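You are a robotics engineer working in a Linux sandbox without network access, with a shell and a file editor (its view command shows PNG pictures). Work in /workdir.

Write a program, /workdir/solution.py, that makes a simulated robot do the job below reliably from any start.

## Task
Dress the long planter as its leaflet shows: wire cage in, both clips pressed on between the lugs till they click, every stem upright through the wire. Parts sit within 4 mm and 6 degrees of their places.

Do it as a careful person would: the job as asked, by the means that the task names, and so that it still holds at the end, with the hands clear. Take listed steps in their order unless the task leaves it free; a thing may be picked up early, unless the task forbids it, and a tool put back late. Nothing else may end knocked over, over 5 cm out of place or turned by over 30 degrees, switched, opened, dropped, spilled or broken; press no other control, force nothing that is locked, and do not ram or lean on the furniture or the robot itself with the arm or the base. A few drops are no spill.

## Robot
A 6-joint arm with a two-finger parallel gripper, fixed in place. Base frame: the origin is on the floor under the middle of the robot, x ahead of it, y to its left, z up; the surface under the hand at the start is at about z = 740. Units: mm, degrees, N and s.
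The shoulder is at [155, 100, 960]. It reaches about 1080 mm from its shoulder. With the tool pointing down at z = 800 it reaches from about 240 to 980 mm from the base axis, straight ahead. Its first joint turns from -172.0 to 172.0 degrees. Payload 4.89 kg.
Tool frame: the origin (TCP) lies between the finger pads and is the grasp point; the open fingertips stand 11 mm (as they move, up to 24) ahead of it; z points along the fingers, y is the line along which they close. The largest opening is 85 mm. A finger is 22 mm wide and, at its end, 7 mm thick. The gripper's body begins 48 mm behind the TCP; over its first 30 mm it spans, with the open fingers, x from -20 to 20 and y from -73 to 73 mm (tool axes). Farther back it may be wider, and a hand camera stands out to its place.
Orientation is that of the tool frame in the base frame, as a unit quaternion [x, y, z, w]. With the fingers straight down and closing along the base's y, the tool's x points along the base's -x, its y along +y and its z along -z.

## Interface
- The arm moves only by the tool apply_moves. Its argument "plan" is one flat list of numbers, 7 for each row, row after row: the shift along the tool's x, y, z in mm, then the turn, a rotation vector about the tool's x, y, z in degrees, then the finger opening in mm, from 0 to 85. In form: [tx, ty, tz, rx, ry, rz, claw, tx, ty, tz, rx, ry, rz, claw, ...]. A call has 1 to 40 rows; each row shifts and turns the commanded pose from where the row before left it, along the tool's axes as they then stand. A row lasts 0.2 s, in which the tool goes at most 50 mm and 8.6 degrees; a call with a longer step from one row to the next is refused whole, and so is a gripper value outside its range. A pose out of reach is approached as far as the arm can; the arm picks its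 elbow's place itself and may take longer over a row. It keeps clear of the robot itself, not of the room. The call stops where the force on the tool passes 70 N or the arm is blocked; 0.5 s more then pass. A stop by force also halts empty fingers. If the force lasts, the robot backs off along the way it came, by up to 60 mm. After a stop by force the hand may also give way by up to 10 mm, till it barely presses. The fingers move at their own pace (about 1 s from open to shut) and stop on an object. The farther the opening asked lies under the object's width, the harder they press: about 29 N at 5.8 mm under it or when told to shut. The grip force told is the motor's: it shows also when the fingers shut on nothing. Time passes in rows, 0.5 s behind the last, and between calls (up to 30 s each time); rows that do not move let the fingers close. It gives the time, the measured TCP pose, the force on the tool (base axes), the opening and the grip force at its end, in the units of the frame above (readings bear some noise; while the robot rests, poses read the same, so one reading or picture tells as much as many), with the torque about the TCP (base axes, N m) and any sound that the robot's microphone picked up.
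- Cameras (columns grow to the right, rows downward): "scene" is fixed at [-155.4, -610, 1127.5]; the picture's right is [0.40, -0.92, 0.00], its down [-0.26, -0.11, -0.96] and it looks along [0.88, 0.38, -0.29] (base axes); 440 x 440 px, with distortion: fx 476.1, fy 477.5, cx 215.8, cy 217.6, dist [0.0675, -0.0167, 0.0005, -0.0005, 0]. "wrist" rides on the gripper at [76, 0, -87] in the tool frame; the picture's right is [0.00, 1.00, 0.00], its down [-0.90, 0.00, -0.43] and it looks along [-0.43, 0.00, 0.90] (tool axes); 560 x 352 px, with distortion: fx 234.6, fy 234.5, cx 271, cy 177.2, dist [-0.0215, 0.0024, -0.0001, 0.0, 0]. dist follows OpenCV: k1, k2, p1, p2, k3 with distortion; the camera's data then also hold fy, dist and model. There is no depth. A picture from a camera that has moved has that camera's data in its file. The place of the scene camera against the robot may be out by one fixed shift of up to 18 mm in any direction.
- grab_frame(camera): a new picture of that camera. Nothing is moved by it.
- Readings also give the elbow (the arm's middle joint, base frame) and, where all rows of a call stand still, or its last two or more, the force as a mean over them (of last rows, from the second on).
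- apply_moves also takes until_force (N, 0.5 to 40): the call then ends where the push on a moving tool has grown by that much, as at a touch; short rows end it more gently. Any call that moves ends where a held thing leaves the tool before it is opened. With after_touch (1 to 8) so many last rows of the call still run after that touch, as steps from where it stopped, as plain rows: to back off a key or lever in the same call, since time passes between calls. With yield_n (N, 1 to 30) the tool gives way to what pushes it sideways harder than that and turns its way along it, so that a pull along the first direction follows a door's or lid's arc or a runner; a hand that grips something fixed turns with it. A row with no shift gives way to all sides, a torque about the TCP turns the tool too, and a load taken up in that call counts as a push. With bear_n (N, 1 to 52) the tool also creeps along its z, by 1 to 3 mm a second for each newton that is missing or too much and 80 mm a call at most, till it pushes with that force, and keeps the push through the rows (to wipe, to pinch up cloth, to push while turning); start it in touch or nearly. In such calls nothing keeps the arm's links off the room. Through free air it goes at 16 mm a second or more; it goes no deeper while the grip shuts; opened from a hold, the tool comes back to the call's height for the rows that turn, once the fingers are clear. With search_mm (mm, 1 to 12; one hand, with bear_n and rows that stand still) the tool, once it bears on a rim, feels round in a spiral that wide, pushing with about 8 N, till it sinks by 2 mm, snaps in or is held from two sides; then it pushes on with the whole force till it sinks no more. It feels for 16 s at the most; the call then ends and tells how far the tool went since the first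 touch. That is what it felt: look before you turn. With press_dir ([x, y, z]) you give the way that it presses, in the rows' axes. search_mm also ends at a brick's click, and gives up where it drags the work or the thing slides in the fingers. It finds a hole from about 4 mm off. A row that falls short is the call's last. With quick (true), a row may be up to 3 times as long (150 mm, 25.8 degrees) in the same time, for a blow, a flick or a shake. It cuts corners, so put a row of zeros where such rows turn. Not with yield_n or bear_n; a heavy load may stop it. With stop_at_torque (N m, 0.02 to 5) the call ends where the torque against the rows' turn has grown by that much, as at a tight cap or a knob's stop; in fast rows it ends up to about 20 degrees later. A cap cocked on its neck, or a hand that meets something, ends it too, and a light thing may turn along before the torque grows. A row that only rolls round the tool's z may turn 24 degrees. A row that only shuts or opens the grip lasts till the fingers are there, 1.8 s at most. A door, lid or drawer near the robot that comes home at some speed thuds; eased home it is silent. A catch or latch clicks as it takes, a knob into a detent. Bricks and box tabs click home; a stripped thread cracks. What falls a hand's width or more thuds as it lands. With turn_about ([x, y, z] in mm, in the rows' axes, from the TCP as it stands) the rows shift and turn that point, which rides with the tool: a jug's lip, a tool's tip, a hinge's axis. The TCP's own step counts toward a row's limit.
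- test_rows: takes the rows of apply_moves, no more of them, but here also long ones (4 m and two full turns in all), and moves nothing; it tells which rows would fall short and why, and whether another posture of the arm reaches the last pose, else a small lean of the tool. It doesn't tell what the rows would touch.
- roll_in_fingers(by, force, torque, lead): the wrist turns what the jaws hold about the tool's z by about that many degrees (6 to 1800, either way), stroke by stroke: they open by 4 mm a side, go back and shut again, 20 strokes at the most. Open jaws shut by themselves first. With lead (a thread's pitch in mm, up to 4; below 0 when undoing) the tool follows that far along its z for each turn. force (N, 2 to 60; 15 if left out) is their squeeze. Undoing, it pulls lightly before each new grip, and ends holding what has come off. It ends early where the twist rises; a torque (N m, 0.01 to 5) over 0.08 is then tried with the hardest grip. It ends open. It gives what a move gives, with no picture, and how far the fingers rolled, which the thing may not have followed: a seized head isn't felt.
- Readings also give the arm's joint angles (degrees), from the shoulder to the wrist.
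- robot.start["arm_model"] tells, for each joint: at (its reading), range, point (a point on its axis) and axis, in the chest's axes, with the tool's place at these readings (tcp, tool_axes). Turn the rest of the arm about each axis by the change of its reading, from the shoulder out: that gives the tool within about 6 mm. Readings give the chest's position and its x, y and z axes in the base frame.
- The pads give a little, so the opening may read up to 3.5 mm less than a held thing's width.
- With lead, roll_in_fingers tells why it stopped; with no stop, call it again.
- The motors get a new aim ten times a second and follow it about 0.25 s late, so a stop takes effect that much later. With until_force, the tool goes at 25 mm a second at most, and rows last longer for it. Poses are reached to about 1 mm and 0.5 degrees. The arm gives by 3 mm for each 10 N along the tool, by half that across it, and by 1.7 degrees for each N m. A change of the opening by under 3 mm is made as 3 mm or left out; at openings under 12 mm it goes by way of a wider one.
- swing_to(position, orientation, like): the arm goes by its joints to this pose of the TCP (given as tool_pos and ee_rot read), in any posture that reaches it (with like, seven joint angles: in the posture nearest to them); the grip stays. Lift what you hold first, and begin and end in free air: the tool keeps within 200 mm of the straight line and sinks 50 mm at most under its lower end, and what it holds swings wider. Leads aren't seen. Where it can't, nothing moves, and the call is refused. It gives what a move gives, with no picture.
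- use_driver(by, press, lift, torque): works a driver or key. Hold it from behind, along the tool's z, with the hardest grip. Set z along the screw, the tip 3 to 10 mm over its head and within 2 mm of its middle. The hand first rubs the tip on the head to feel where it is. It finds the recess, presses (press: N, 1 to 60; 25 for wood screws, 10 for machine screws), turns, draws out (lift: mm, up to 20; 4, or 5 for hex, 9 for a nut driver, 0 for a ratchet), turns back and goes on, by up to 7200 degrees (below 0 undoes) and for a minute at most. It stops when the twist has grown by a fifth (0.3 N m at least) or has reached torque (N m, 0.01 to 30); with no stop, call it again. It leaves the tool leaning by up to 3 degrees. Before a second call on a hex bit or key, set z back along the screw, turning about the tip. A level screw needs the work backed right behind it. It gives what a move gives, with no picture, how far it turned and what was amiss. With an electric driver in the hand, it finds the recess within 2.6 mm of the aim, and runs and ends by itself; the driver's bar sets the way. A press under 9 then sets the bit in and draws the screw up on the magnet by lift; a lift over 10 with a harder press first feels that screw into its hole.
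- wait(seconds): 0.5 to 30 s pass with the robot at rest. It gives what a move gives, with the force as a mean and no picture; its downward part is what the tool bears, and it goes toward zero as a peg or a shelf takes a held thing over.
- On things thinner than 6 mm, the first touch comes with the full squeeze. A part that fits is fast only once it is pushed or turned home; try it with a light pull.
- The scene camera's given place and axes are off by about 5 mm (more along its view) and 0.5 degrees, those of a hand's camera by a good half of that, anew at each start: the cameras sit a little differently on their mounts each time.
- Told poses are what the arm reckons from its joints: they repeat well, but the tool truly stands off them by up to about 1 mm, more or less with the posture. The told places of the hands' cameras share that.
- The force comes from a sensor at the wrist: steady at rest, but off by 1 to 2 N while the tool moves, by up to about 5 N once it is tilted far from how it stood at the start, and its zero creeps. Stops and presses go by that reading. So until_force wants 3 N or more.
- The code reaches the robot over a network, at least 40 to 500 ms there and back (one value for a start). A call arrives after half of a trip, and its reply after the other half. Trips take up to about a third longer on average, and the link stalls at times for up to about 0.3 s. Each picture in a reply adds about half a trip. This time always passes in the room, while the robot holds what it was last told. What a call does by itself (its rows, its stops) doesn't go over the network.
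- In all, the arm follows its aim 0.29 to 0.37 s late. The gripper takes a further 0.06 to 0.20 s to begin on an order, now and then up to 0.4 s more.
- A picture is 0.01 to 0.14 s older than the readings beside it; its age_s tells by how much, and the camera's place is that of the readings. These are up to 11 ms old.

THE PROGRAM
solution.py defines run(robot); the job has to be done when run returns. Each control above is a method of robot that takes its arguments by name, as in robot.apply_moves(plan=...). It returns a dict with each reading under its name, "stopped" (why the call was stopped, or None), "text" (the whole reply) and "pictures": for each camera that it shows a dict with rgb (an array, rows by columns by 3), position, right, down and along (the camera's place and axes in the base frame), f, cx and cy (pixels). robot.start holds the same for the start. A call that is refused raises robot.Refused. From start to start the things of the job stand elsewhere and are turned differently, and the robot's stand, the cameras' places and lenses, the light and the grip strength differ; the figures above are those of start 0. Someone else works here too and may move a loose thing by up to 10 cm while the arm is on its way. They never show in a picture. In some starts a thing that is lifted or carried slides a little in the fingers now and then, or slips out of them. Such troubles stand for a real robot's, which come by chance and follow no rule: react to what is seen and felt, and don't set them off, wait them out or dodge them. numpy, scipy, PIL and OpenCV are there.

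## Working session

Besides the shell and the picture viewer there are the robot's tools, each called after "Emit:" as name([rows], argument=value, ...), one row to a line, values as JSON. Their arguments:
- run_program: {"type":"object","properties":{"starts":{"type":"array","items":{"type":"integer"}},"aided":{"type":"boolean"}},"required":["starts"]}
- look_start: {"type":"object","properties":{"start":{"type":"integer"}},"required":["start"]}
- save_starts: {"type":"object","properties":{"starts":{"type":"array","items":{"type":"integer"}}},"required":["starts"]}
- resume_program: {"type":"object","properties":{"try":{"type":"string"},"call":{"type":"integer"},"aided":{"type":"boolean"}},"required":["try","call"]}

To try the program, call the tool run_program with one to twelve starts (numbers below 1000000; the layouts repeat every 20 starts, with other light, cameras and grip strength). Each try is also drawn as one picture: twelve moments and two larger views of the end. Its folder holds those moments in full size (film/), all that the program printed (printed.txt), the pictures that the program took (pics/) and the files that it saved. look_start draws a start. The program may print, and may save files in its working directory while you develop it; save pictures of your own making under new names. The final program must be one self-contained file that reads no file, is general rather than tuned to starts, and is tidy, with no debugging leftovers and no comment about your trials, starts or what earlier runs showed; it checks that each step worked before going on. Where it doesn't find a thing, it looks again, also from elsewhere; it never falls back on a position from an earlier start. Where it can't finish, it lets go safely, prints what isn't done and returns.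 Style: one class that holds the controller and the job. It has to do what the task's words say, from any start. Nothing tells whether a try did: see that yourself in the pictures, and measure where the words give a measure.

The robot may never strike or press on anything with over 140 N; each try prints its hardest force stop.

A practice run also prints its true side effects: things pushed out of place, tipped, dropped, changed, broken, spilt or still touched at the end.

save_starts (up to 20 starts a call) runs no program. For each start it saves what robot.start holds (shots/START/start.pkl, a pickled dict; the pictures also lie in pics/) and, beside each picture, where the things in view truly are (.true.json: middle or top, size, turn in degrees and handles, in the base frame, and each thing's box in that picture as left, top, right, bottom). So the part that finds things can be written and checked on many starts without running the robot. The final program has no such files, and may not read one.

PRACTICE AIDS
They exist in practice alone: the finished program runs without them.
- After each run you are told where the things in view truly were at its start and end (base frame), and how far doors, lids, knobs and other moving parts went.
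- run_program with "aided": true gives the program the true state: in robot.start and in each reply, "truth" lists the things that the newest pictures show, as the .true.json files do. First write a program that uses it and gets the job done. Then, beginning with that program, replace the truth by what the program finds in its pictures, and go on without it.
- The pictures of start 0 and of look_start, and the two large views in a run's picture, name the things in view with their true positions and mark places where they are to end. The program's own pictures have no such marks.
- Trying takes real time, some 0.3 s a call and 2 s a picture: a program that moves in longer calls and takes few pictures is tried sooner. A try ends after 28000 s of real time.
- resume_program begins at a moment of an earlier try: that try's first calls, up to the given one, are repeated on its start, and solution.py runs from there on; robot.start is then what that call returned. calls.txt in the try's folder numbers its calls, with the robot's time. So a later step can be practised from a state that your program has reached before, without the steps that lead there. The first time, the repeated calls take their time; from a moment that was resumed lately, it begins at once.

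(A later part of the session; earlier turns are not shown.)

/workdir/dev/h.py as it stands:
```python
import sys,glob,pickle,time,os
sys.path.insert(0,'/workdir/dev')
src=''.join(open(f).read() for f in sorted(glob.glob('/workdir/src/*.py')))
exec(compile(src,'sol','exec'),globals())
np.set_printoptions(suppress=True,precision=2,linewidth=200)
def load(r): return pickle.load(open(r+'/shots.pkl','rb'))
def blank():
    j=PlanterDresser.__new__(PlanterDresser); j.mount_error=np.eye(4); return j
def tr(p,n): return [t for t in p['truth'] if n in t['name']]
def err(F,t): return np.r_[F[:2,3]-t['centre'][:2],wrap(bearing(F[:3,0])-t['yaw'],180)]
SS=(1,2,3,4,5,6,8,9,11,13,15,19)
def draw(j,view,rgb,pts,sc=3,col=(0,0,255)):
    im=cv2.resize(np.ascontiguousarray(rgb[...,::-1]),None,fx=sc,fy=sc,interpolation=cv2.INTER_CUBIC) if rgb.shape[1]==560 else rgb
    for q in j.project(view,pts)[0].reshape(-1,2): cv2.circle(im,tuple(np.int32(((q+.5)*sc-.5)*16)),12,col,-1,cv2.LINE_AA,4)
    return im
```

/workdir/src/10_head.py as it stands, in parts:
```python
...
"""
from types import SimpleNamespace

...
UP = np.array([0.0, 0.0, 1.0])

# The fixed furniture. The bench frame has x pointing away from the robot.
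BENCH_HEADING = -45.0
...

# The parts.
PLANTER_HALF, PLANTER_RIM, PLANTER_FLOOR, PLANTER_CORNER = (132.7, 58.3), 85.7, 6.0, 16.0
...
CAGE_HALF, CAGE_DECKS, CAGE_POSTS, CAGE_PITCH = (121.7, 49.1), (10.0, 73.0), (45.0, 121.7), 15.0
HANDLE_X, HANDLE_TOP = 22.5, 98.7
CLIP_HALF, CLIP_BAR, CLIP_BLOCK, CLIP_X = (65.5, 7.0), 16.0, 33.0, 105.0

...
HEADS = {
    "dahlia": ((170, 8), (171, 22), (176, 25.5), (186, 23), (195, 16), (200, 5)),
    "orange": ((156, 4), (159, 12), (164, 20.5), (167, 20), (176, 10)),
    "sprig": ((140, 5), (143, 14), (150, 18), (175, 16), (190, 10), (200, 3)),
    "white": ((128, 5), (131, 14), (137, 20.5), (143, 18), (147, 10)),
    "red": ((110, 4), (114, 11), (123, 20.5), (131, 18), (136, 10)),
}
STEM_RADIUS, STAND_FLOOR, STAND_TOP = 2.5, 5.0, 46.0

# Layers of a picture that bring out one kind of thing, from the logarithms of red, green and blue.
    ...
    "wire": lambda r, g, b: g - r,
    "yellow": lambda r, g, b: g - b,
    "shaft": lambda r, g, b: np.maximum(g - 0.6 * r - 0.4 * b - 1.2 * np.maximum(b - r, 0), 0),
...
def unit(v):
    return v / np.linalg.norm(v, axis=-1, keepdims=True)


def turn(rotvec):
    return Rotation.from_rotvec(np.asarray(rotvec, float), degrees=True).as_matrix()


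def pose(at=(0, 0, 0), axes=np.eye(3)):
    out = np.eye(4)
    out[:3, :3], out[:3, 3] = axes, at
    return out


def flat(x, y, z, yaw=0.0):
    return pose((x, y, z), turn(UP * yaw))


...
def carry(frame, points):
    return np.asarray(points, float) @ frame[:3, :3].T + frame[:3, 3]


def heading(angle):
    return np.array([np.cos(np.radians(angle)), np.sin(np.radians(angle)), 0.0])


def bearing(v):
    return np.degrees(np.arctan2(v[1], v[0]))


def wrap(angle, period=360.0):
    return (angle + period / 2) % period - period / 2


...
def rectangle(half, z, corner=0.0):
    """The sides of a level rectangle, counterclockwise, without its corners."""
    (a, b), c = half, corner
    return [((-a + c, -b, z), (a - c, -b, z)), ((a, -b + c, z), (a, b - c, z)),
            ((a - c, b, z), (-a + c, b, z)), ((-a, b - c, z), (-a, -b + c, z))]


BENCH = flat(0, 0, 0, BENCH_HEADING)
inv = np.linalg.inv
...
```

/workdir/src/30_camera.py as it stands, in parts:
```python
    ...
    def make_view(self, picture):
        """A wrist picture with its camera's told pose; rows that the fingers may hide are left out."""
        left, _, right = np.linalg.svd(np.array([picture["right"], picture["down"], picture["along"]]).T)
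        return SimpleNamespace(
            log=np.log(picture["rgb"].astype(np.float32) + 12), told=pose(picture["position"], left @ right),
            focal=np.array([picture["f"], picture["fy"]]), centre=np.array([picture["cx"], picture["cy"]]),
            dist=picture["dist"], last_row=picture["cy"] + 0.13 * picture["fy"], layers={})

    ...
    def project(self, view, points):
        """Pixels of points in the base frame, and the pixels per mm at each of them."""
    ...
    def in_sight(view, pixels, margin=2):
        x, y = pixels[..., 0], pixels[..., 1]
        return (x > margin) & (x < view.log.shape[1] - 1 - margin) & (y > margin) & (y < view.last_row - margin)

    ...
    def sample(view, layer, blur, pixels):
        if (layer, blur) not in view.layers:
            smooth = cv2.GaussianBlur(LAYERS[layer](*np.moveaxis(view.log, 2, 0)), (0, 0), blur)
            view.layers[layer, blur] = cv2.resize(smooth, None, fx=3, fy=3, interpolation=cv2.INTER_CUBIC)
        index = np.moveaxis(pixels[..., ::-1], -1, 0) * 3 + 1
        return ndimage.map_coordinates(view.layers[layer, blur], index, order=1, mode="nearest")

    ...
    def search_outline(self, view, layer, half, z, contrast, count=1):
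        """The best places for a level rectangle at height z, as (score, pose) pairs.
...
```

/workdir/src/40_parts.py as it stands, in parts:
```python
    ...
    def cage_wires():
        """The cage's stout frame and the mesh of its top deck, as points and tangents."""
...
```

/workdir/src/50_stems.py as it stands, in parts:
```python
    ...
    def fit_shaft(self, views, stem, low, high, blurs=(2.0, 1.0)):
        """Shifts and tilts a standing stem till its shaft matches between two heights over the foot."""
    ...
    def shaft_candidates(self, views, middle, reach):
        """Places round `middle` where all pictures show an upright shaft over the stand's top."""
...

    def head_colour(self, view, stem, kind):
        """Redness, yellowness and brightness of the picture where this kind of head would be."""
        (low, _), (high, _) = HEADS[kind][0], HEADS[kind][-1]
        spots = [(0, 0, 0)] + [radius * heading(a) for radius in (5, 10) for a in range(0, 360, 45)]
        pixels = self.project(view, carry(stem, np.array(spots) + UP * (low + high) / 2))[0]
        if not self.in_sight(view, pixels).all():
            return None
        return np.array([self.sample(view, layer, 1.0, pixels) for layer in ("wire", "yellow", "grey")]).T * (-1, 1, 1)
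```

```bash
cd /workdir; python3 - <<'E'
s=open('/workdir/src/10_head.py').read()
a=s.index("# The fixed furniture"); b=s.index("# The parts.")
s=s[:a]+'''# The fixed furniture, in the bench frame, whose x points away from the robot.
BENCH_HEADING = -45.0
BENCH_X, BENCH_Y, BENCH_Z = (420.0, 850.0), (-92.0, 530.0), 740.0
EASEL_LIP, EASEL_Y, EASEL_SLOPE = (847.0, 861.0), (0.0, 435.0), 59.0
SIDE_TABLE_CORNER = (622.0, -107.0, 900.0)
SAFE_Z = 965.0

# The hand.
CAMERA_AT, CAMERA_TILT = (76.0, 0.0, -87.5), 25.47
ROLL_RANGE = 160.0

'''+s[b:]
s=s.replace("STEM_RADIUS, STAND_FLOOR, STAND_TOP = 2.5, 5.0, 46.0\n",'''STEM_RADIUS, STAND_FLOOR, STAND_TOP, STAND_HALF = 2.5, 5.0, 46.0, (115.0, 52.0)

# Ways to hold a stem: the tool's slant against the shaft, the height of the grip over the foot, the
# grip's place across the pads and behind their tips, the width held, and the opening to come in with.
GRASPS = {
    "dahlia": [(slant, 178, 0, 11, 48.5, 64) for slant in (0, 20)],
    "orange": [(slant, 165, 0, 11, 37, 53) for slant in (0, 20)],
    "sprig": [(slant, 178, 0, 11, 21, 48) for slant in (0, 20)],
    "white": [(25, 138, 0, 11, 35.5, 51), (35, 138, 0, 11, 35.5, 51), (45, 105, -6, 5, 5, 20)],
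    "red": [(45, 92.5, -6, 5, 5, 20), (35, 124, 0, 11, 35.5, 51)],
}

# The leaflet's stems in its order: the kind, the cell, and the corner of the cell that the stem rests in.
# The planter's y points away from the robot.
LEAFLET = [("dahlia", (0.0, 0.0), -90)]
LEAFLET += [(kind, (side * x, 0.0), side * 60 - 90) for kind, x in (("orange", 45.0), ("sprig", 90.0)) for side in (1, -1)]
LEAFLET += [("white", (side * 22.5, row * 39.0), row * 90) for side in (1, -1) for row in (1, -1)]
LEAFLET += [("red", (side * 67.5, row * 39.0), row * (90 - side * 60)) for side in (1, -1) for row in (1, -1)]
''')
s=s.replace('''    "yellow": lambda''','''    "wood": lambda r, g, b: np.minimum(g - b, r - g),
    "yellow": lambda''')
s=s.replace('''BENCH = flat(''','''def rotation_vector(axes):
    return Rotation.from_matrix(axes).as_rotvec(degrees=True)


def tilt(frame):
    return np.degrees(np.arccos(np.clip(frame[2, 2], -1, 1)))


def standing(foot, axis, facing):
    """A stem's pose from its foot and its axis, with x towards the bearing `facing`."""
    y = unit(np.cross(axis, heading(facing)))
    return pose(foot, np.column_stack([np.cross(y, unit(axis)), y, unit(axis)]))


def pointing_down(at, yaw, pitch=0.0):
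    """The tool with its camera behind it as it faces `yaw`, the fingers swung forward by `pitch`."""
    return pose(at, turn(UP * yaw) @ turn((0, 180 - pitch, 0)))


def shifted(frame, by):
    return pose(by) @ frame


MOUNT = pose(CAMERA_AT, turn((0, -CAMERA_TILT, 0)) @ turn(UP * 90))
BENCH = flat(''')
open('/workdir/src/10_head.py','w').write(s)
E
cat > src/20_arm.py <<'E'
    def __init__(self, robot):
        self.robot = robot
        self.absorb(robot.start)
        self.opening = 85.0
        self.load = np.zeros((0, 3))
        self.mount_error = np.eye(4)
        self.wires = self.cage_wires()
        self.planter = self.cage = None
        self.stands, self.waiting, self.planted = [], [], {}

    # ------------------------------------------------------------------ the arm

    def absorb(self, reply):
        self.reply = reply
        self.tool = pose(reply["tool_pos"], Rotation.from_quat(reply["ee_rot"]).as_matrix())
        self.gap = reply["finger_gap"]

    def attempt(self, goals, pace, **options):
        """Leads the tool through the poses, `pace` mm a row. Tells why it was stopped, or None."""
        path = [self.tool]
        for goal in goals:
            start = path[-1]
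            shift, swing = (goal - start)[:3, 3], rotation_vector(start[:3, :3].T @ goal[:3, :3])
            count = int(max(np.linalg.norm(shift) / pace, np.linalg.norm(swing) / min(8, pace / 2.5))) + 1
            path += [pose(start[:3, 3] + shift * part, start[:3, :3] @ turn(swing * part))
                     for part in np.arange(1, count + 1) / count]
        steps = [inv(a) @ b for a, b in zip(path, path[1:])]
        rows = [[*step[:3, 3], *rotation_vector(step[:3, :3]), self.opening] for step in steps]
        for first in range(0, len(rows), 40):
            self.absorb(self.robot.apply_moves(plan=np.ravel(rows[first:first + 40]).tolist(), **options))
            if self.reply["stopped"]:
                return self.reply["stopped"]
        return None

    def move(self, *goals, pace=45.0):
        stopped = self.attempt(goals, pace)
        if stopped:
            raise RuntimeError(f"the arm was stopped: {stopped}")

    def feel(self, goals, pace, force):
        """Moves till the push has grown by `force`. Tells whether something was met."""
        stopped = self.attempt(goals, pace, until_force=force)
        if stopped and "held" in stopped:
            raise RuntimeError(f"the arm was stopped: {stopped}")
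        return bool(stopped)

    def grip(self, opening):
        self.opening = float(opening)
        self.absorb(self.robot.apply_moves(plan=[0.0] * 6 + [self.opening]))
        if opening > 0:
            self.load = np.zeros((0, 3))

    @staticmethod
    def roll_of(tool):
        """How far the hand is turned about the vertical from facing the bench."""
        return wrap(bearing(np.cross(tool[:3, 1], UP)) - BENCH_HEADING)

    def raised(self, tool):
        """The pose, lifted as far as needed for the hand and its load to pass over all that stands."""
        lowest = carry(tool, np.vstack([self.hand_points(self.gap), self.load]))[:, 2].min()
        return shifted(tool, UP * max(0.0, SAFE_Z - lowest))

    def travel(self, goal, pace=45.0):
        """Goes up, across and down to a pose, turning the wrist the way that its range allows."""
        ends = self.raised(self.tool), self.raised(goal)
        rolls = [self.roll_of(end) for end in ends]
        first, last = (turn(-UP * roll) @ end[:3, :3] for roll, end in zip(rolls, ends))
        swing = rotation_vector(first.T @ last)
        count = int(max(abs(rolls[1] - rolls[0]), np.linalg.norm(swing)) / 21) + 1
        across = [self.raised(pose(ends[0][:3, 3] + part * (ends[1] - ends[0])[:3, 3],
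                                   turn(UP * np.interp(part, (0, 1), rolls)) @ first @ turn(swing * part)))
                  for part in np.arange(count + 1) / count]
        self.move(*across, goal, pace=pace)

    # ------------------------------------------------------------------ room for the hand

    @staticmethod
    def fingertip(gap):
        return np.interp(gap, (0, 36, 48, 85), (24, 21.5, 20.5, 11))

    def hand_points(self, gap):
        """Points on the fingers, the gripper, the camera and the wrist, in the tool frame."""
        tip, pad = self.fingertip(gap), gap / 2
        finger = [(tip, -11, 11, pad, pad + 7), (tip - 10, -11, 11, pad, pad + 12), (tip - 36, -11, 11, pad, pad + 12),
                  (tip - 40, -14, 14, pad, pad + 27), (-50, -20, 20, 0, 45 + gap / 3.3), (-82, -20, 20, 0, 63 + gap / 8)]
        body = [(-85, -37, 37, 0, 40), (-200, -42, 42, 0, 42), (-205, -55, 55, 0, 55), (-300, -55, 55, 0, 55)]
        camera = [(-82, 37, 98, 0, 15), (-120, 37, 98, 0, 15)]
        plug = [(-80, -54, -31, 0, 20), (-125, -54, -31, 0, 20)]
        points = []
        for sections, spacing in ((finger, 6), (body, 24), (camera, 12), (plug, 15)):
            sections = np.array(sections, float)
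            for z in np.linspace(sections[0, 0], sections[-1, 0], round(np.ptp(sections[:, 0]) / spacing) + 1):
                x0, x1, y0, y1 = (np.interp(-z, -sections[:, 0], column) for column in sections.T[1:])
                points += [(x, side * y, z) for x in np.linspace(x0, x1, 4) for y in np.linspace(y0, y1, 3) for side in (1, -1)]
        return np.array(points)

    def obstacles(self, without=None):
        """Upright blocks round all that stands on the bench: pose of the top, half sizes, rounding."""
        blocks = [(stand @ pose(UP * STAND_TOP), STAND_HALF, 3) for stand in self.stands]
        for stem in self.waiting + list(self.planted.values()):
            if stem is not without:
                rings = HEADS[stem.kind]
                widest = max(range(len(rings)), key=lambda i: rings[i][1])
                blocks += [(pose(carry(stem.pose, UP * height)), (0, 0), radius) for height, radius in rings[widest:]]
        parts = [(0, 0, PLANTER_FLOOR + CAGE_DECKS[1] + 1, *CAGE_HALF)]
        for side in (1, -1):
            parts += [(0, side * PLANTER_HALF[1], PLANTER_RIM, PLANTER_HALF[0], 2),
                      (side * PLANTER_HALF[0], 0, PLANTER_RIM, 2, PLANTER_HALF[1]),
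                      (side * HANDLE_X, 0, PLANTER_FLOOR + HANDLE_TOP + 1, 1.5, 13),
                      (side * CLIP_X, 0, CLIP_SEAT + CLIP_BAR, *CLIP_HALF[::-1]),
                      (side * CLIP_X, 0, CLIP_SEAT + CLIP_BLOCK, 7, 14)]
        return blocks + [(self.planter @ pose(part[:3]), part[3:], 0) for part in parts]

    @staticmethod
    def clearance(points, blocks):
        """The least distance from the points to the blocks; the furniture counts with a margin."""
        x, y, z = carry(inv(BENCH), points).T
        slope = np.radians(EASEL_SLOPE)
        easel = np.max([EASEL_LIP[0] - x, EASEL_Y[0] - y, y - EASEL_Y[1],
                        (z - EASEL_LIP[1]) * np.cos(slope) - (x - EASEL_LIP[0]) * np.sin(slope)], 0)
        side_table = np.max([SIDE_TABLE_CORNER[0] - x, y - SIDE_TABLE_CORNER[1], z - SIDE_TABLE_CORNER[2]], 0)
        least = min(easel.min() - 8, side_table.min() - 8, z.min() - BENCH_Z)
        for top, half, rounding in blocks:
            local = carry(inv(top), points[z < top[2, 3] + 25])
            if len(local):
                out = np.abs(local[:, :2]) - half
                aside = np.linalg.norm(np.maximum(out, 0), axis=1) + np.minimum(out.max(1), 0) - rounding
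                out = np.column_stack([aside, local[:, 2]])
                least = min(least, (np.linalg.norm(np.maximum(out, 0), axis=1) + np.minimum(out.max(1), 0)).min())
        return least

    def wrist_allows(self, tool):
        """Whether the last joint can turn so, given the side of the bench that the wrist is on."""
        wrist = carry(tool, -242 * UP)
        return (abs(self.roll_of(tool)) < ROLL_RANGE
                and abs(self.roll_of(tool) + BENCH_HEADING - bearing(wrist) + 10) < ROLL_RANGE)

E
cat >> src/30_camera.py <<'E'
    def snap(self):
        return self.make_view(self.robot.grab_frame(camera="wrist")["pictures"]["wrist"])

    def viewpoint(self, target, yaw, slant, distance=200.0):
        """A tool pose from which the camera, facing `yaw`, sees the target `slant` off the vertical."""
        ray = heading(yaw) * np.sin(np.radians(slant)) - UP * np.cos(np.radians(slant))
        tool = pointing_down((0, 0, 0), yaw, slant - 14)
        tool = shifted(tool, target - ray * distance - carry(tool, CAMERA_AT))
        return shifted(tool, ray / ray[2] * (self.raised(tool) - tool)[2, 3])

    def look(self, target, yaw, slant, distance=200.0):
        self.travel(self.viewpoint(target, yaw, slant, distance))
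        return self.snap()

    def overviews(self):
        """Pictures of the whole bench, each from elsewhere."""
        middle = carry(BENCH, (np.mean(BENCH_X) - 20, np.mean(BENCH_Y), BENCH_Z))
        for yaw, slant in ((0, 12), (0, 25), (35, 12), (-35, 12)):
            yield self.look(middle, BENCH_HEADING + yaw, slant, 560)

E
sed -i 's/^CLIP_HALF, CLIP_BAR, CLIP_BLOCK, CLIP_X = (65.5, 7.0), 16.0, 33.0, 105.0/CLIP_HALF, CLIP_BAR, CLIP_BLOCK = (65.5, 7.0), 16.0, 33.0\nCLIP_X, CLIP_SEAT = 105.2, 74.5/' src/10_head.py
cat > dev/t10.py <<'E'
exec(open('/workdir/dev/h.py').read())
cal=pickle.load(open('dev/cal.pkl','rb'))
S=load('runs/011_start1'); v=blank().make_view(S[0]); print(inv(pose(S[0]['tp'],S[0]['tR']))@v.told-MOUNT, pointing_down((0,0,0),-45)[:3,:3]-S[0]['tR'])
ims=[]
for s in SS:
    S=load(f'runs/011_start{s}'); j=blank(); j.mount_error,c=cal[s]; v=j.make_view(S[0])
    k=j.search_outline(v,'wood',STAND_HALF,786,lambda i,m,o:np.tanh((i-o)*6),3)
    print(s,np.array([x[0] for x in k]),[np.round([*carry(inv(BENCH),x[1][:3,3])[:2],wrap(bearing(x[1][:3,0])+45,180)]) for x in k[:2]])
    if s in(1,2):
      for F in [x[1] for x in k[:2]]:
        g=np.dstack([*np.mgrid[-145:145:.5,-75:75:.5],np.full((580,300),46.)]).transpose(1,0,2)
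        i=12 if carry(inv(BENCH),F[:3,3])[1]>200 else 17
        px=np.float32(j.project(j.make_view(S[i]),carry(F,g))[0])
        im=cv2.remap(np.ascontiguousarray(S[i]['rgb'][...,::-1]),px[...,0],px[...,1],cv2.INTER_CUBIC)
        cv2.rectangle(im,(290-230,150-104),(290+230,150+104),(255,0,0)); ims.append(im)
cv2.imwrite('v/a.png',np.vstack([np.hstack(ims[i:i+2]) for i in (0,2)]))
E
python3 dev/t10.py
```

```text
[[ 0.    0.   -0.    0.04]
 [-0.    0.   -0.   -0.61]
 [ 0.   -0.   -0.    0.02]
 [ 0.    0.    0.    0.  ]] [[-0. -0. -0.]
 [-0.  0.  0.]
 [ 0. -0. -0.]]
1 [0.45 0.35 0.27] [array([665.,  -7.,  -6.]), array([635., 423.,   0.])]
2 [0.36 0.28 0.25] [array([689., 451.,   0.]), array([674., -53., -78.])]
3 [0.31 0.29 0.21] [array([610., 501.,  84.]), array([647.,  -9.,   0.])]
4 [0.37 0.34 0.26] [array([651., -16.,  -3.]), array([711., 488.,  75.])]
5 [0.48 0.29 0.24] [array([653.,   1.,  -9.]), array([640., 482.,  78.])]
6 [0.46 0.42 0.24] [array([670.,   7., -12.]), array([609., 454.,   3.])]
8 [0.37 0.36 0.24] [array([653., -16.,  -3.]), array([613., 497.,  69.])]
9 [0.33 0.29 0.21] [array([612., 454.,   9.]), array([651., -14.,  -3.])]
11 [0.49 0.4  0.27] [array([624.,  -5.,   6.]), array([685., 418.,   3.])]
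13 [0.39 0.36 0.27] [array([629.,  -5.,  -3.]), array([670., 421.,  -3.])]
15 [0.31 0.29 0.18] [array([716., -50., -81.]), array([637., 448.,   6.])]
19 [0.34 0.34 0.25] [array([676., -54., -81.]), array([695., 494.,  72.])]
```

View /workdir/v/a.png

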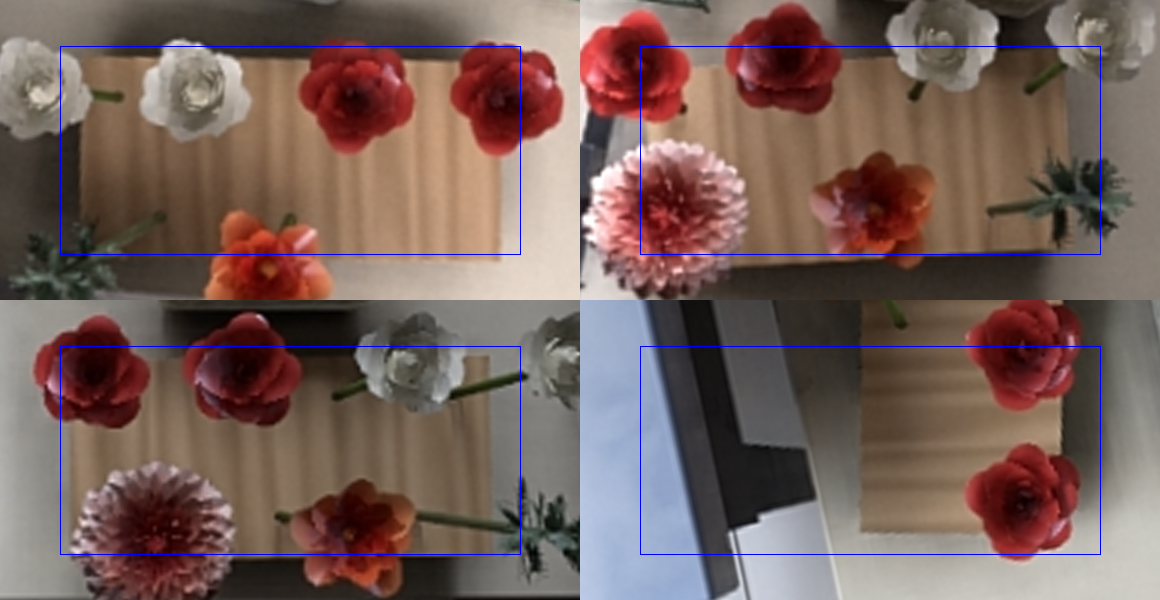

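```bash
cd /workdir; python3 - <<'E'
import re
s=open('/workdir/src/10_head.py').read()
s=s.replace("STEM_RADIUS, STAND_FLOOR, STAND_TOP, STAND_HALF = 2.5, 5.0, 46.0, (115.0, 52.0)","STEM_RADIUS, STAND_FLOOR, STAND_TOP = 2.5, 5.0, 46.0")
s=s.replace('''    "wood": lambda r, g, b: np.minimum(g - b, r - g),\n''','')
s=s.replace("ROLL_RANGE = 160.0","SHOULDER, WRIST_BEHIND, WRIST_REACH, ROLL_RANGE = (155.0, 100.0, 960.0), 242.0, 825.0, 160.0")
open('/workdir/src/10_head.py','w').write(s)
s=open('/workdir/src/20_arm.py').read()
s=s.replace("        blocks = [(stand @ pose(UP * STAND_TOP), STAND_HALF, 3) for stand in self.stands]\n","        blocks = []\n")
s=s.replace("self.stands, self.waiting, self.planted = [], [], {}","self.waiting, self.planted = [], {}")
a=s.index("    def wrist_allows")
s=s[:a]+'''    def in_reach(self, tool):
        """Whether the wrist can get there and its last joint can turn so."""
        wrist, roll = carry(tool, -WRIST_BEHIND * UP), self.roll_of(tool)
        return (np.linalg.norm(wrist - SHOULDER) < WRIST_REACH and abs(roll) < ROLL_RANGE
                and abs(roll + BENCH_HEADING - bearing(wrist - SHOULDER)) < ROLL_RANGE)

'''
s=s.replace("    def hand_points(self, gap):\n","    def hand_points(self, gap):\n")
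open('/workdir/src/20_arm.py','w').write(s)
s=open('/workdir/src/50_stems.py').read()
a=s.index("    def head_colour")
s=s[:a]+'''    def head_rating(self, view, stem, kind):
        """The share of the place of this kind's head that has its colour, or None if it is out of sight."""
        (low, _), (high, _) = HEADS[kind][0], HEADS[kind][-1]
        spots = [(0, 0, 0)] + [radius * heading(a) for radius in (5, 10) for a in range(0, 360, 45)]
        pixels = self.project(view, carry(stem, np.array(spots) + UP * (low + high) / 2))[0]
        if not self.in_sight(view, pixels).all():
            return None
        wire, yellow, grey = (self.sample(view, layer, 1.0, pixels) for layer in ("wire", "yellow", "grey"))
        red, green = -wire, 0.6 * wire + 0.4 * yellow
        return np.mean({
            "dahlia": (red > 0.35) & (red < 1.2) & (yellow < 0.17),
            "orange": (red > 0.65) & (yellow > 0.1),
            "sprig": (green > 0.06) & (red < 0.02),
            "white": 0.8 * ((green < 0.08) & (red < 0.25) & (grey > np.median(view.log) - 0.4)),
            "red": (red > 0.85) & (yellow < 0.15),
        }[kind])

    def name_stem(self, views, stem):
        """The kind whose head the pictures show on this shaft, and how surely."""
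        votes = {}
        for kind in HEADS:
            ratings = [rating for view in views if (rating := self.head_rating(view, stem, kind)) is not None]
            votes[kind] = np.mean(np.sqrt(ratings)) ** 2 if len(ratings) > 1 else 0.0
        kind = max(votes, key=votes.get)
        return kind, votes[kind]

    def stems_in(self, views, middle):
        """The stems that stand round `middle` outside the planter."""
        found = []
        for place in self.shaft_candidates(views, middle, 200):
            stem, _ = self.fit_shaft(views, place, STAND_TOP, 108)
            kind, _ = self.name_stem(views, stem)
            stem, ratings = self.fit_shaft(views, stem, STAND_TOP, HEADS[kind][0][0] - 8, (1.0,))
            kind, sureness = self.name_stem(views, stem)
            shaft = np.mean(np.sqrt(ratings)) ** 2 * (2.5 if kind == "sprig" else 1)
            if shaft > 0.18 and sureness > 0.45 and tilt(stem) < 9 and not self.over_planter(stem[:3, 3]):
                found.append(SimpleNamespace(kind=kind, pose=stem, score=shaft * sureness))
        return found

    def over_planter(self, point):
        return (np.abs(carry(inv(self.planter), point)[:2]) < PLANTER_HALF).all()

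    def visible(self, eye, points):
        """Which points no head and no part of the planter hides from the eye."""
        def at(z):
            part = np.maximum((z - points[:, 2:]) / (eye[2] - points[:, 2:]), 0)
            return points + part * (eye - points), part[:, 0] > 0

        clear = np.ones(len(points), bool)
        for stem in self.waiting + list(self.planted.values()):
            for height, radius in HEADS[stem.kind]:
                ring = carry(stem.pose, UP * height)
                crossing, below = at(ring[2])
                clear &= ~below | (np.linalg.norm(crossing - ring, axis=1) > radius + 3)
        crossing, below = at(self.planter[2, 3] + PLANTER_RIM)
        x, y, _ = np.abs(carry(inv(self.planter), crossing)).T
        inside = (x < CLIP_X - CLIP_HALF[1] - 3) & (y < PLANTER_HALF[1] - 4)
        outside = (x > PLANTER_HALF[0] + 4) | (y > PLANTER_HALF[1] + 4)
        return clear & (~below | (inside if self.over_planter(points[0]) else outside))

    def viewpoints_for(self, stem, low, count):
        """Tool poses whose pictures together tell most about a shaft from the height `low` up."""
        heights = np.arange(low, HEADS[stem.kind][0][0], 4.0)
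        points = carry(stem.pose, heights[:, None] * UP)
        options = []
        for roll in range(-150, 151, 15):
            for slant in (22, 34, 46):
                tool = self.viewpoint(points.mean(0), BENCH_HEADING + roll, slant)
                if self.in_reach(tool) and self.clearance(carry(tool, self.hand_points(85)), []) > 10:
                    eye = carry(tool, CAMERA_AT)
                    side = heading(BENCH_HEADING + roll + 90)[:2]
                    rows = np.array([np.r_[side, side * (height - 60) / 50] for height in heights])[self.visible(eye, points)]
                    weight = np.sin(np.radians(slant)) * (250 / np.linalg.norm(eye - points.mean(0))) ** 2
                    options.append((tool, rows.T @ rows * weight * (1 - abs(roll) / 900)))

        def worth(chosen):
            return np.linalg.det(sum(told for _, told in chosen) + 0.01 * np.eye(4))

        chosen = list(max(itertools.combinations(options, 2), key=worth))
        while len(chosen) < count:
            unused = [option for option in options if not any(option is other for other in chosen)]
            chosen.append(max(unused, key=lambda option: worth(chosen + [option])))
        return sorted((tool for tool, _ in chosen), key=lambda tool: abs(self.roll_of(tool) - self.roll_of(self.tool)))

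    def measure_stem(self, stem, low, count=2):
        """Looks at a standing stem from several sides and updates its pose. Tells whether it is there."""
        views = []
        for tool in self.viewpoints_for(stem, low, count):
            self.travel(tool)
            views.append(self.snap())
        fitted, ratings = self.fit_shaft(views, stem.pose, low, HEADS[stem.kind][0][0] - 4)
        there = ratings.min() > (0.06 if stem.kind == "sprig" else 0.12) and tilt(fitted) < 15
        if there:
            stem.pose = fitted
        return there, views

'''
open('/workdir/src/50_stems.py','w').write(s)
s=open('/workdir/src/10_head.py').read()
s=s.replace("from types import","import itertools\nfrom types import")
open('/workdir/src/10_head.py','w').write(s)
E
cat > src/60_plan.py <<'E'
    # ------------------------------------------------------------------ choosing grasps

    def grasp(self, slant, height, across, depth, width, opening):
        """A way to hold a stem; `hold` is the stem's pose in the tool frame, its x towards the camera."""
        axes = turn((0, slant, 0)) @ turn((180, 0, 0))
        hold = pose((across, 0, self.fingertip(width) - depth), axes) @ pose(-UP * height)
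        return SimpleNamespace(hold=hold, height=height, width=width, opening=opening, by_head=width > 10)

    def approaches(self, stem_pose, grasp, blocks):
        """(room, tool pose) for the sides from which a stem that stands so can be held, best first."""
        hand = self.hand_points(grasp.opening)
        swept = np.vstack([self.hand_points(grasp.width)] + [hand - UP * back for back in (0, 15, 30, BACK_OFF)])
        options = []
        for side in range(0, 360, 10):
            tool = standing(stem_pose[:3, 3], stem_pose[:3, 2], side) @ inv(grasp.hold)
            backed = tool @ pose(-UP * BACK_OFF)
            if all(self.in_reach(trial) for trial in (tool, backed, shifted(backed, UP * 150))):
                room = self.clearance(carry(tool, swept), blocks)
                options.append((min(room, 10) + 0.1 * min(room, 20) - abs(self.roll_of(tool)) / 150, tool))
        return sorted(options, key=lambda option: -option[0]) or [(-99.0, None)]

    def in_cell(self, cell, corner, foot, lean, rise=0.0):
        """A stem's pose in a cell: `rise` over the floor, its foot shifted and its shaft leaning to a corner."""
        axis = UP * np.cos(np.radians(lean)) + heading(corner) * np.sin(np.radians(lean))
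        return self.cage @ standing(np.array([*cell, rise]) + heading(corner) * foot, axis, corner)

    def choose(self, kind, cell, corner):
        """The stem and the grasp that leave most room at the stand and in the planter."""
        place = self.in_cell(cell, corner, REST_FOOT, REST_LEAN)
        grasps = [self.grasp(*numbers) for numbers in GRASPS[kind]]
        in_planter = [self.approaches(place, grasp, self.obstacles())[0][0] for grasp in grasps]
        options = []
        for stem in self.waiting:
            if stem.kind == kind:
                at_stand = [self.approaches(stem.pose, grasp, self.obstacles(stem))[0][0] for grasp in grasps]
                for rank, (grasp, rooms) in enumerate(zip(grasps, zip(at_stand, in_planter))):
                    # Stems that can be taken in every way are kept for the tight places that follow.
                    spare = np.clip(min(at_stand), -10, 10) / 10
                    options.append((min(*rooms, 6) + 0.02 * sum(rooms) - spare - 0.3 * rank, stem, grasp, rooms))
        return max(options, key=lambda option: option[0])[1:]

E
sed -i 's/^# The leaflet.s stems in its order/BACK_OFF = 45.0\n\n# A stem cannot balance on its round foot, so it is set down leaning just short of a corner of its cell.\nREST_FOOT, REST_LEAN = 1.2, 2.7\n\n&/' src/10_head.py
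python3 - <<'E'
s=open('/workdir/src/20_arm.py').read()
s=s.replace('''    @staticmethod
    def fingertip(gap):
        return np.interp(gap, (0, 36, 48, 85), (24, 21.5, 20.5, 11))

    def hand_points(self, gap):''','''    @staticmethod
    def fingertip(gap):
        return np.interp(gap, (0, 36, 48, 85), (24, 21.5, 20.5, 11))

    @functools.cache
    def hand_points(self, gap):''').replace("self.hand_points(self.gap)","self.hand_points(round(self.gap))")
open('/workdir/src/20_arm.py','w').write(s)
s=open('/workdir/src/10_head.py').read()
s=s.replace("import itertools","import functools\nimport itertools")
open('/workdir/src/10_head.py','w').write(s)
E
cat > dev/t11.py <<'E'
exec(open('/workdir/dev/h.py').read())
import json
rng=np.random.default_rng(0)
def things(s):
    T={}
    for f in glob.glob(f'shots/{s}/pics/*.true.json'):
        d=json.load(open(f)); d=d if isinstance(d,list) else d.get('things',d)
        for t in d: T[t['name'],tuple(t['centre'])]=t
    return list(T.values())
for s in map(int,sys.argv[1].split(',')):
    T=things(s); j=blank(); j.planted={}; t0=time.time()
    p=[t for t in T if 'planter' in t['name']][0]; j.planter=flat(*p['centre'][:2],740,p['yaw']); j.cage=j.planter@pose(UP*6)
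    j.waiting=[]
    for t in T:
        for k in HEADS:
            if k in t['name']:
                ax=unit(UP+.052*heading(rng.uniform(0,360))); j.waiting.append(SimpleNamespace(kind=k,pose=standing(np.array([*t['centre'][:2],745])-ax*[1,1,0]*HEADS[k][-1][0]/2,ax,0)))
    if len(j.waiting)<13: print(s,'only',len(j.waiting)); continue
    o=''
    for i,(k,cell,corner) in enumerate(LEAFLET):
        st,g,rooms=j.choose(k,cell,corner); j.waiting.remove(st) if 0 else None
        a=j.approaches(st.pose,g,j.obstacles(st))[0][1]
        j.waiting=[w for w in j.waiting if w is not st]
        st.pose=j.in_cell(cell,corner,1.2,3.1); b=j.approaches(st.pose,g,j.obstacles())[0][1]; j.planted[i]=st
        if i>4 or min(rooms)<6: o+=' %s%s%d:%.0f/%.0f(%d,%d)'%(k[0],'H' if g.by_head else 'S',180-tilt(g.hold),*rooms,j.roll_of(a),j.roll_of(b))
    print(s,'%.0fs'%(time.time()-t0),'u%d y%d'%(carry(inv(BENCH),j.planter[:3,3])[0],p['yaw']+135),o,flush=True)
E
python3 dev/t11.py 0,1,2,3,4,5,6,7,8,9 > /tmp/a & python3 dev/t11.py 10,11,12,13,14,15,16,17,18,19 >/tmp/b; wait; cat /tmp/a /tmp/b
```

```text
0 28s u693 y-14  wS45:9/9(75,95) wS45:8/9(-105,15) wH24:12/-5(-5,35) wS45:12/7(-55,-45) rS45:12/-2(-5,95) rS45:12/2(-5,-5) rH35:12/-11(-5,-15) rS45:12/1(-5,-15)
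1 28s u685 y8  wH24:12/-1(-5,5) wS45:6/9(25,35) wH24:12/-4(-15,55) wS45:11/9(-95,-35) rH35:12/-8(-5,-105) rS45:12/2(-5,15) rS45:12/-3(-5,-95) rS45:12/2(-5,4)
2 25s u680 y0  wH24:12/1(-5,-5) wS45:6/9(-75,35) wH24:12/-4(5,45) wS45:12/8(-55,-45) rS45:9/-2(-95,105) rS45:12/2(-5,4) rH35:11/-8(15,115) rS45:12/2(-5,-5)
3 30s u692 y12  wH24:12/0(-5,4) wS45:9/9(125,45) wS45:-1/-3(-65,-95) wS45:11/8(-95,-35) rH35:12/-11(-5,15) rS45:12/2(-5,15) rS45:12/-1(-5,-95) rS45:12/2(-5,4)
4 28s u685 y-15  wS45:11/3(-115,105) wS45:10/9(-85,15) wH35:12/-4(15,25) wS45:12/7(-55,-45) rS45:6/-2(-155,95) rS45:12/1(-5,-15) rH35:12/-8(-5,105) rS45:12/1(-5,-15)
5 32s u651 y-2  wH24:12/1(4,125) wS45:11/9(-95,25) wH24:12/-2(-15,-115) wS45:11/8(-95,-45) rS45:-2/-2(65,105) rS45:12/2(-5,4) rS45:12/-3(-5,-105) rS45:12/2(-5,-5)
6 29s u683 y7  wH24:12/-2(-5,5) wS45:11/9(-105,35) wH24:12/-4(-5,55) wS45:10/9(-85,-35) rH35:11/-9(-5,-105) rS45:12/2(-5,15) rS45:12/-4(-5,-95) rS45:12/2(-5,4)
7 27s u680 y0  wH24:12/1(-15,-5) wS45:11/9(-85,35) wH24:12/-4(-5,45) wS45:12/8(25,-45) rS45:12/-2(-5,105) rS45:12/2(-5,4) rH35:11/-8(-5,115) rS45:12/2(-5,-5)
8 29s u671 y10  wS45:6/5(115,-105) wS45:11/9(-95,45) wH24:12/-1(-5,-105) wS45:6/8(-25,-35) rH35:12/-8(-5,-105) rS45:12/2(-5,15) rS45:12/-2(-5,-95) rS45:12/2(-5,5)
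9 30s u702 y-11  wH24:12/-0(-5,-15) wS45:6/9(-75,15) wH24:12/-3(-5,35) wS45:11/7(-95,-45) rS45:-0/-1(-75,95) rS45:12/2(-5,-5) rH35:12/-12(-5,-15) rS45:12/2(-5,-15)
10 28s u682 y-2  wH24:12/-1(-5,-5) wS45:9/9(-85,25) wH24:12/-4(-5,45) wS45:11/8(25,-45) rS45:-0/-2(75,105) rS45:12/2(-5,4) rH35:12/-11(-5,-5) rS45:12/2(-5,-5)
11 27s u671 y0  wH24:11/1(15,-5) wS45:8/9(35,35) wH24:12/-4(5,45) wS45:11/8(-75,-45) rS45:3/-2(-75,105) rS45:12/2(-5,4) rH35:12/-8(-5,115) rS45:12/2(-5,-5)
12 29s u680 y-8  wH24:12/0(-5,-15) wS45:8/9(-75,25) wH24:12/-4(-5,35) wS45:11/8(-105,-45) rS45:1/-2(-155,105) rS45:12/2(-5,-5) rH35:12/-8(-5,105) rS45:12/2(-5,-15)
13 29s u660 y1  wH24:12/1(-5,-5) wS45:6/9(-85,35) wH24:12/-1(-5,45) wS45:11/8(25,-45) rS45:-1/-3(65,105) rS45:12/2(-5,4) rS45:12/-1(-5,-105) rS45:12/2(-5,-5)
14 27s u684 y-7  wH24:12/0(-5,-15) wS45:11/9(-95,25) wH24:12/-5(-35,35) wS45:10/8(-85,-45) rS45:-1/-2(65,105) rS45:12/2(-5,-5) rH35:12/-9(-5,105) rS45:12/2(-5,-15)
15 32s u654 y5  wS45:11/2(105,115) wS45:11/9(-95,35) wS45:11/2(-105,-105) wS45:-4/8(15,-35) rS45:0/-5(-155,105) rS45:12/1(-5,4) rS45:12/-2(-5,-95) rS45:12/1(-5,4)
16 28s u668 y5  wH24:12/-1(4,-5) wS45:11/9(-85,35) wH24:12/-4(-5,-105) wS45:12/8(-55,-35) rS45:9/-5(-85,105) rS45:12/1(-5,4) rS45:12/-5(-5,-95) rS45:12/1(-5,4)
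17 28s u688 y1  wH24:12/1(-5,-5) wS45:9/9(-85,35) wH24:12/-4(-5,45) wS45:12/8(-55,-35) rS45:9/-3(-85,105) rS45:12/2(-5,4) rH35:12/-13(-5,-75) rS45:12/2(-5,-5)
18 30s u656 y-5  wH24:12/1(4,-15) wS45:11/9(-95,25) wH24:12/-3(-15,35) wS45:10/8(-85,-45) rS45:7/-2(-135,105) rS45:12/1(-5,-5) rH35:12/-8(-5,115) rS45:12/1(-5,-5)
19 32s u653 y4  wS45:7/3(-85,115) wS45:12/9(-55,35) wH24:12/-1(-5,-115) wS45:11/8(-125,-35) rS45:4/-5(85,105) rS45:12/1(-5,4) rS45:12/-2(-5,-105) rS45:12/2(-5,-5)
```

```bash
cd /workdir; cat > dev/t12.py <<'E'
exec(open('/workdir/dev/h.py').read())
def table(u,yaw,idx,gs,sides):
    j=blank(); j.waiting=[]; j.planter=BENCH@flat(u,226,740,-90+yaw); j.cage=j.planter@pose(UP*6)
    j.planted={i:SimpleNamespace(kind=k,pose=j.in_cell(c,co,1.2,3.1)) for i,(k,c,co) in enumerate(LEAFLET[:idx])}
    k,c,co=LEAFLET[idx]; P=j.in_cell(c,co,REST_FOOT,REST_LEAN); B=j.obstacles(); print(k,c,co)
    for gn in gs:
        g=j.grasp(*gn); hand=j.hand_points(g.opening); sw=np.vstack([j.hand_points(g.width)]+[hand-UP*b for b in (0,15,30,45)]); o=''
        for side in sides:
            t=standing(P[:3,3],P[:3,2],side+bearing(j.planter[:3,0]))@inv(g.hold); X=carry(t,sw)
            f=j.clearance(X,[]); Xs=X[(carry(inv(BENCH),X)[:,0]<815)&(X[:,2]<990)]
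            o+='%4d:%3.0f/%3.0f/%3.0f%s'%(side,j.clearance(Xs,B[:-11]),j.clearance(Xs,B[-11:]),f,' ' if j.in_reach(t) else 'x')
        print(' ',gn[:2],o)
if __name__=='__main__':
  for idx in (5,7,9):
    k=LEAFLET[idx][0]; sides=range(-15,91,15) if idx!=7 else range(195,89,-15)
    table(680,0,idx,GRASPS[k]+([(15,138,0,11,35.5,44),(25,138,0,7,35.5,44)] if k=='white' else []),sides)
E
python3 dev/t12.py
```

```text
white (22.5, 39.0) 90
  (25, 138)  -15:-10/ 26/ 75    0: -7/ 26/ 71   15: -3/ 29/ 67   30: -0/ 32/ 59   45:  2/ 37/ 38   60:  5/ 41/ 23   75:  9/ 44/ 15x  90: 17/ 48/ 14x
  (35, 138)  -15: -6/ 26/ 76    0: -9/ 25/ 69   15: -5/ 27/ 62   30:  1/ 30/ 46   45:  2/ 34/ 24   60:  5/ 38/  4x  75:  9/ 42/ -9x  90: 16/ 45/-11x
  (45, 105)  -15:-18/ 10/ 78    0:-14/ 10/ 59   15: -4/  9/ 40   30: 10/  9/ 16   45: 19/  9/-28x  60: 21/  9/-60x  75: 22/  9/-75x  90: 24/ 10/-72x
  (15, 138)  -15: -9/ 55/ 78    0: -4/ 56/ 76   15: -0/ 57/ 72   30:  2/ 57/ 72   45:  5/ 57/ 54   60:  7/ 43/ 40   75: 11/ 47/ 33x  90: 18/ 50/ 33x
  (25, 138)  -15: -7/ 79/ 79    0: -5/ 76/ 76   15: -1/ 71/ 71   30:  4/ 60/ 60   45:  6/ 57/ 39   60:  8/ 63/ 23   75: 12/ 69/ 15x  90: 19/ 76/ 15x
white (-22.5, 39.0) 90
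  (25, 138)  195:-10/ 26/ 75  180: -7/ 26/ 71  165: -3/ 29/ 67  150: -0/ 32/ 59  135: -3/ 37/ 38  120: -8/ 41/ 23  105: -7/ 44/ 15x  90: -8/ 48/ 14x
  (35, 138)  195: -6/ 26/ 76  180: -9/ 25/ 69  165: -5/ 27/ 62  150:  1/ 30/ 46  135: -2/ 34/ 24x 120: -6/ 38/  4x 105: -7/ 42/ -9x  90: -8/ 45/-11x
  (45, 105)  195:-18/ 10/ 78  180:-14/ 10/ 59  165: -4/  9/ 40  150: 10/  9/ 16  135:  8/  9/-27x 120:  7/  9/-60x 105:  5/  9/-75x  90:  1/ 10/-72x
  (15, 138)  195: -9/ 55/ 78  180: -4/ 56/ 76  165: -0/ 57/ 72  150:  2/ 57/ 72  135: -2/ 57/ 54  120: -6/ 43/ 40  105: -6/ 47/ 33x  90: -5/ 50/ 33x
  (25, 138)  195: -7/ 79/ 79  180: -5/ 76/ 76  165: -1/ 71/ 71  150:  4/ 60/ 60  135: -1/ 57/ 39  120: -4/ 63/ 23  105: -4/ 69/ 15x  90: -5/ 76/ 15x
red (67.5, 39.0) 30
  (45, 92.5)  -15:-17/ -1/ 41    0:-12/ -2/ 47   15: -1/ -1/ 37   30: 10/ -1/ 12   45: 13/ -1/-21x  60: 11/ -2/-56x  75:  9/  1/-71x  90:  0/  2/-69x
  (35, 124)  -15:-13/ 28/ 69    0:-14/ 23/ 66   15:-12/ 16/ 59   30: -6/ 10/ 41   45: -2/ 11/ 20   60: -5/ 16/  2x  75: -5/ 20/ -9x  90: -7/ 23/-11x
```

```bash
cd /workdir; python3 - <<'E'
import pickle
d=pickle.load(open('shots/0/start.pkl','rb')); m=d['arm_model']
for k,v in m.items():
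    if isinstance(v,list) and isinstance(v[0],dict):
        for x in v: print(x)
    else: print(k,v)
E
```

```text
at [-43.48, -14.63, 0.0, 106.49, 91.86, 90.03, -43.5]
range [[-170.0, 170.0], [-95.0, 112.0], [0.0, 0.0], [2.0, 164.0], [-66.0, 273.0], [-170.0, 170.0], [-175.0, 175.0]]
point [[60.0, 0.0, 0.0], [155.0, 100.1, 0.0], [155.0, 100.1, 0.0], [-13.1, 79.0, 411.2], [271.2, -190.6, 398.5], [358.6, -98.5, 398.5], [431.1, -167.3, 298.6]]
axis [[0.0, 0.0, 1.0], [0.6881, 0.7257, 0.0], [0.0, 0.0, 0.0], [0.6881, 0.7257, 0.0], [-0.6881, -0.7257, 0.0], [-0.7257, 0.6881, -0.0001], [-0.0003, -0.0005, -1.0]]
slides [False, False, False, False, False, False, False]
tcp [431.1, -167.4, 156.5]
tool_axes [[-1.0, -0.0005, 0.0003], [-0.0005, 1.0, -0.0005], [-0.0003, -0.0005, -1.0]]
```

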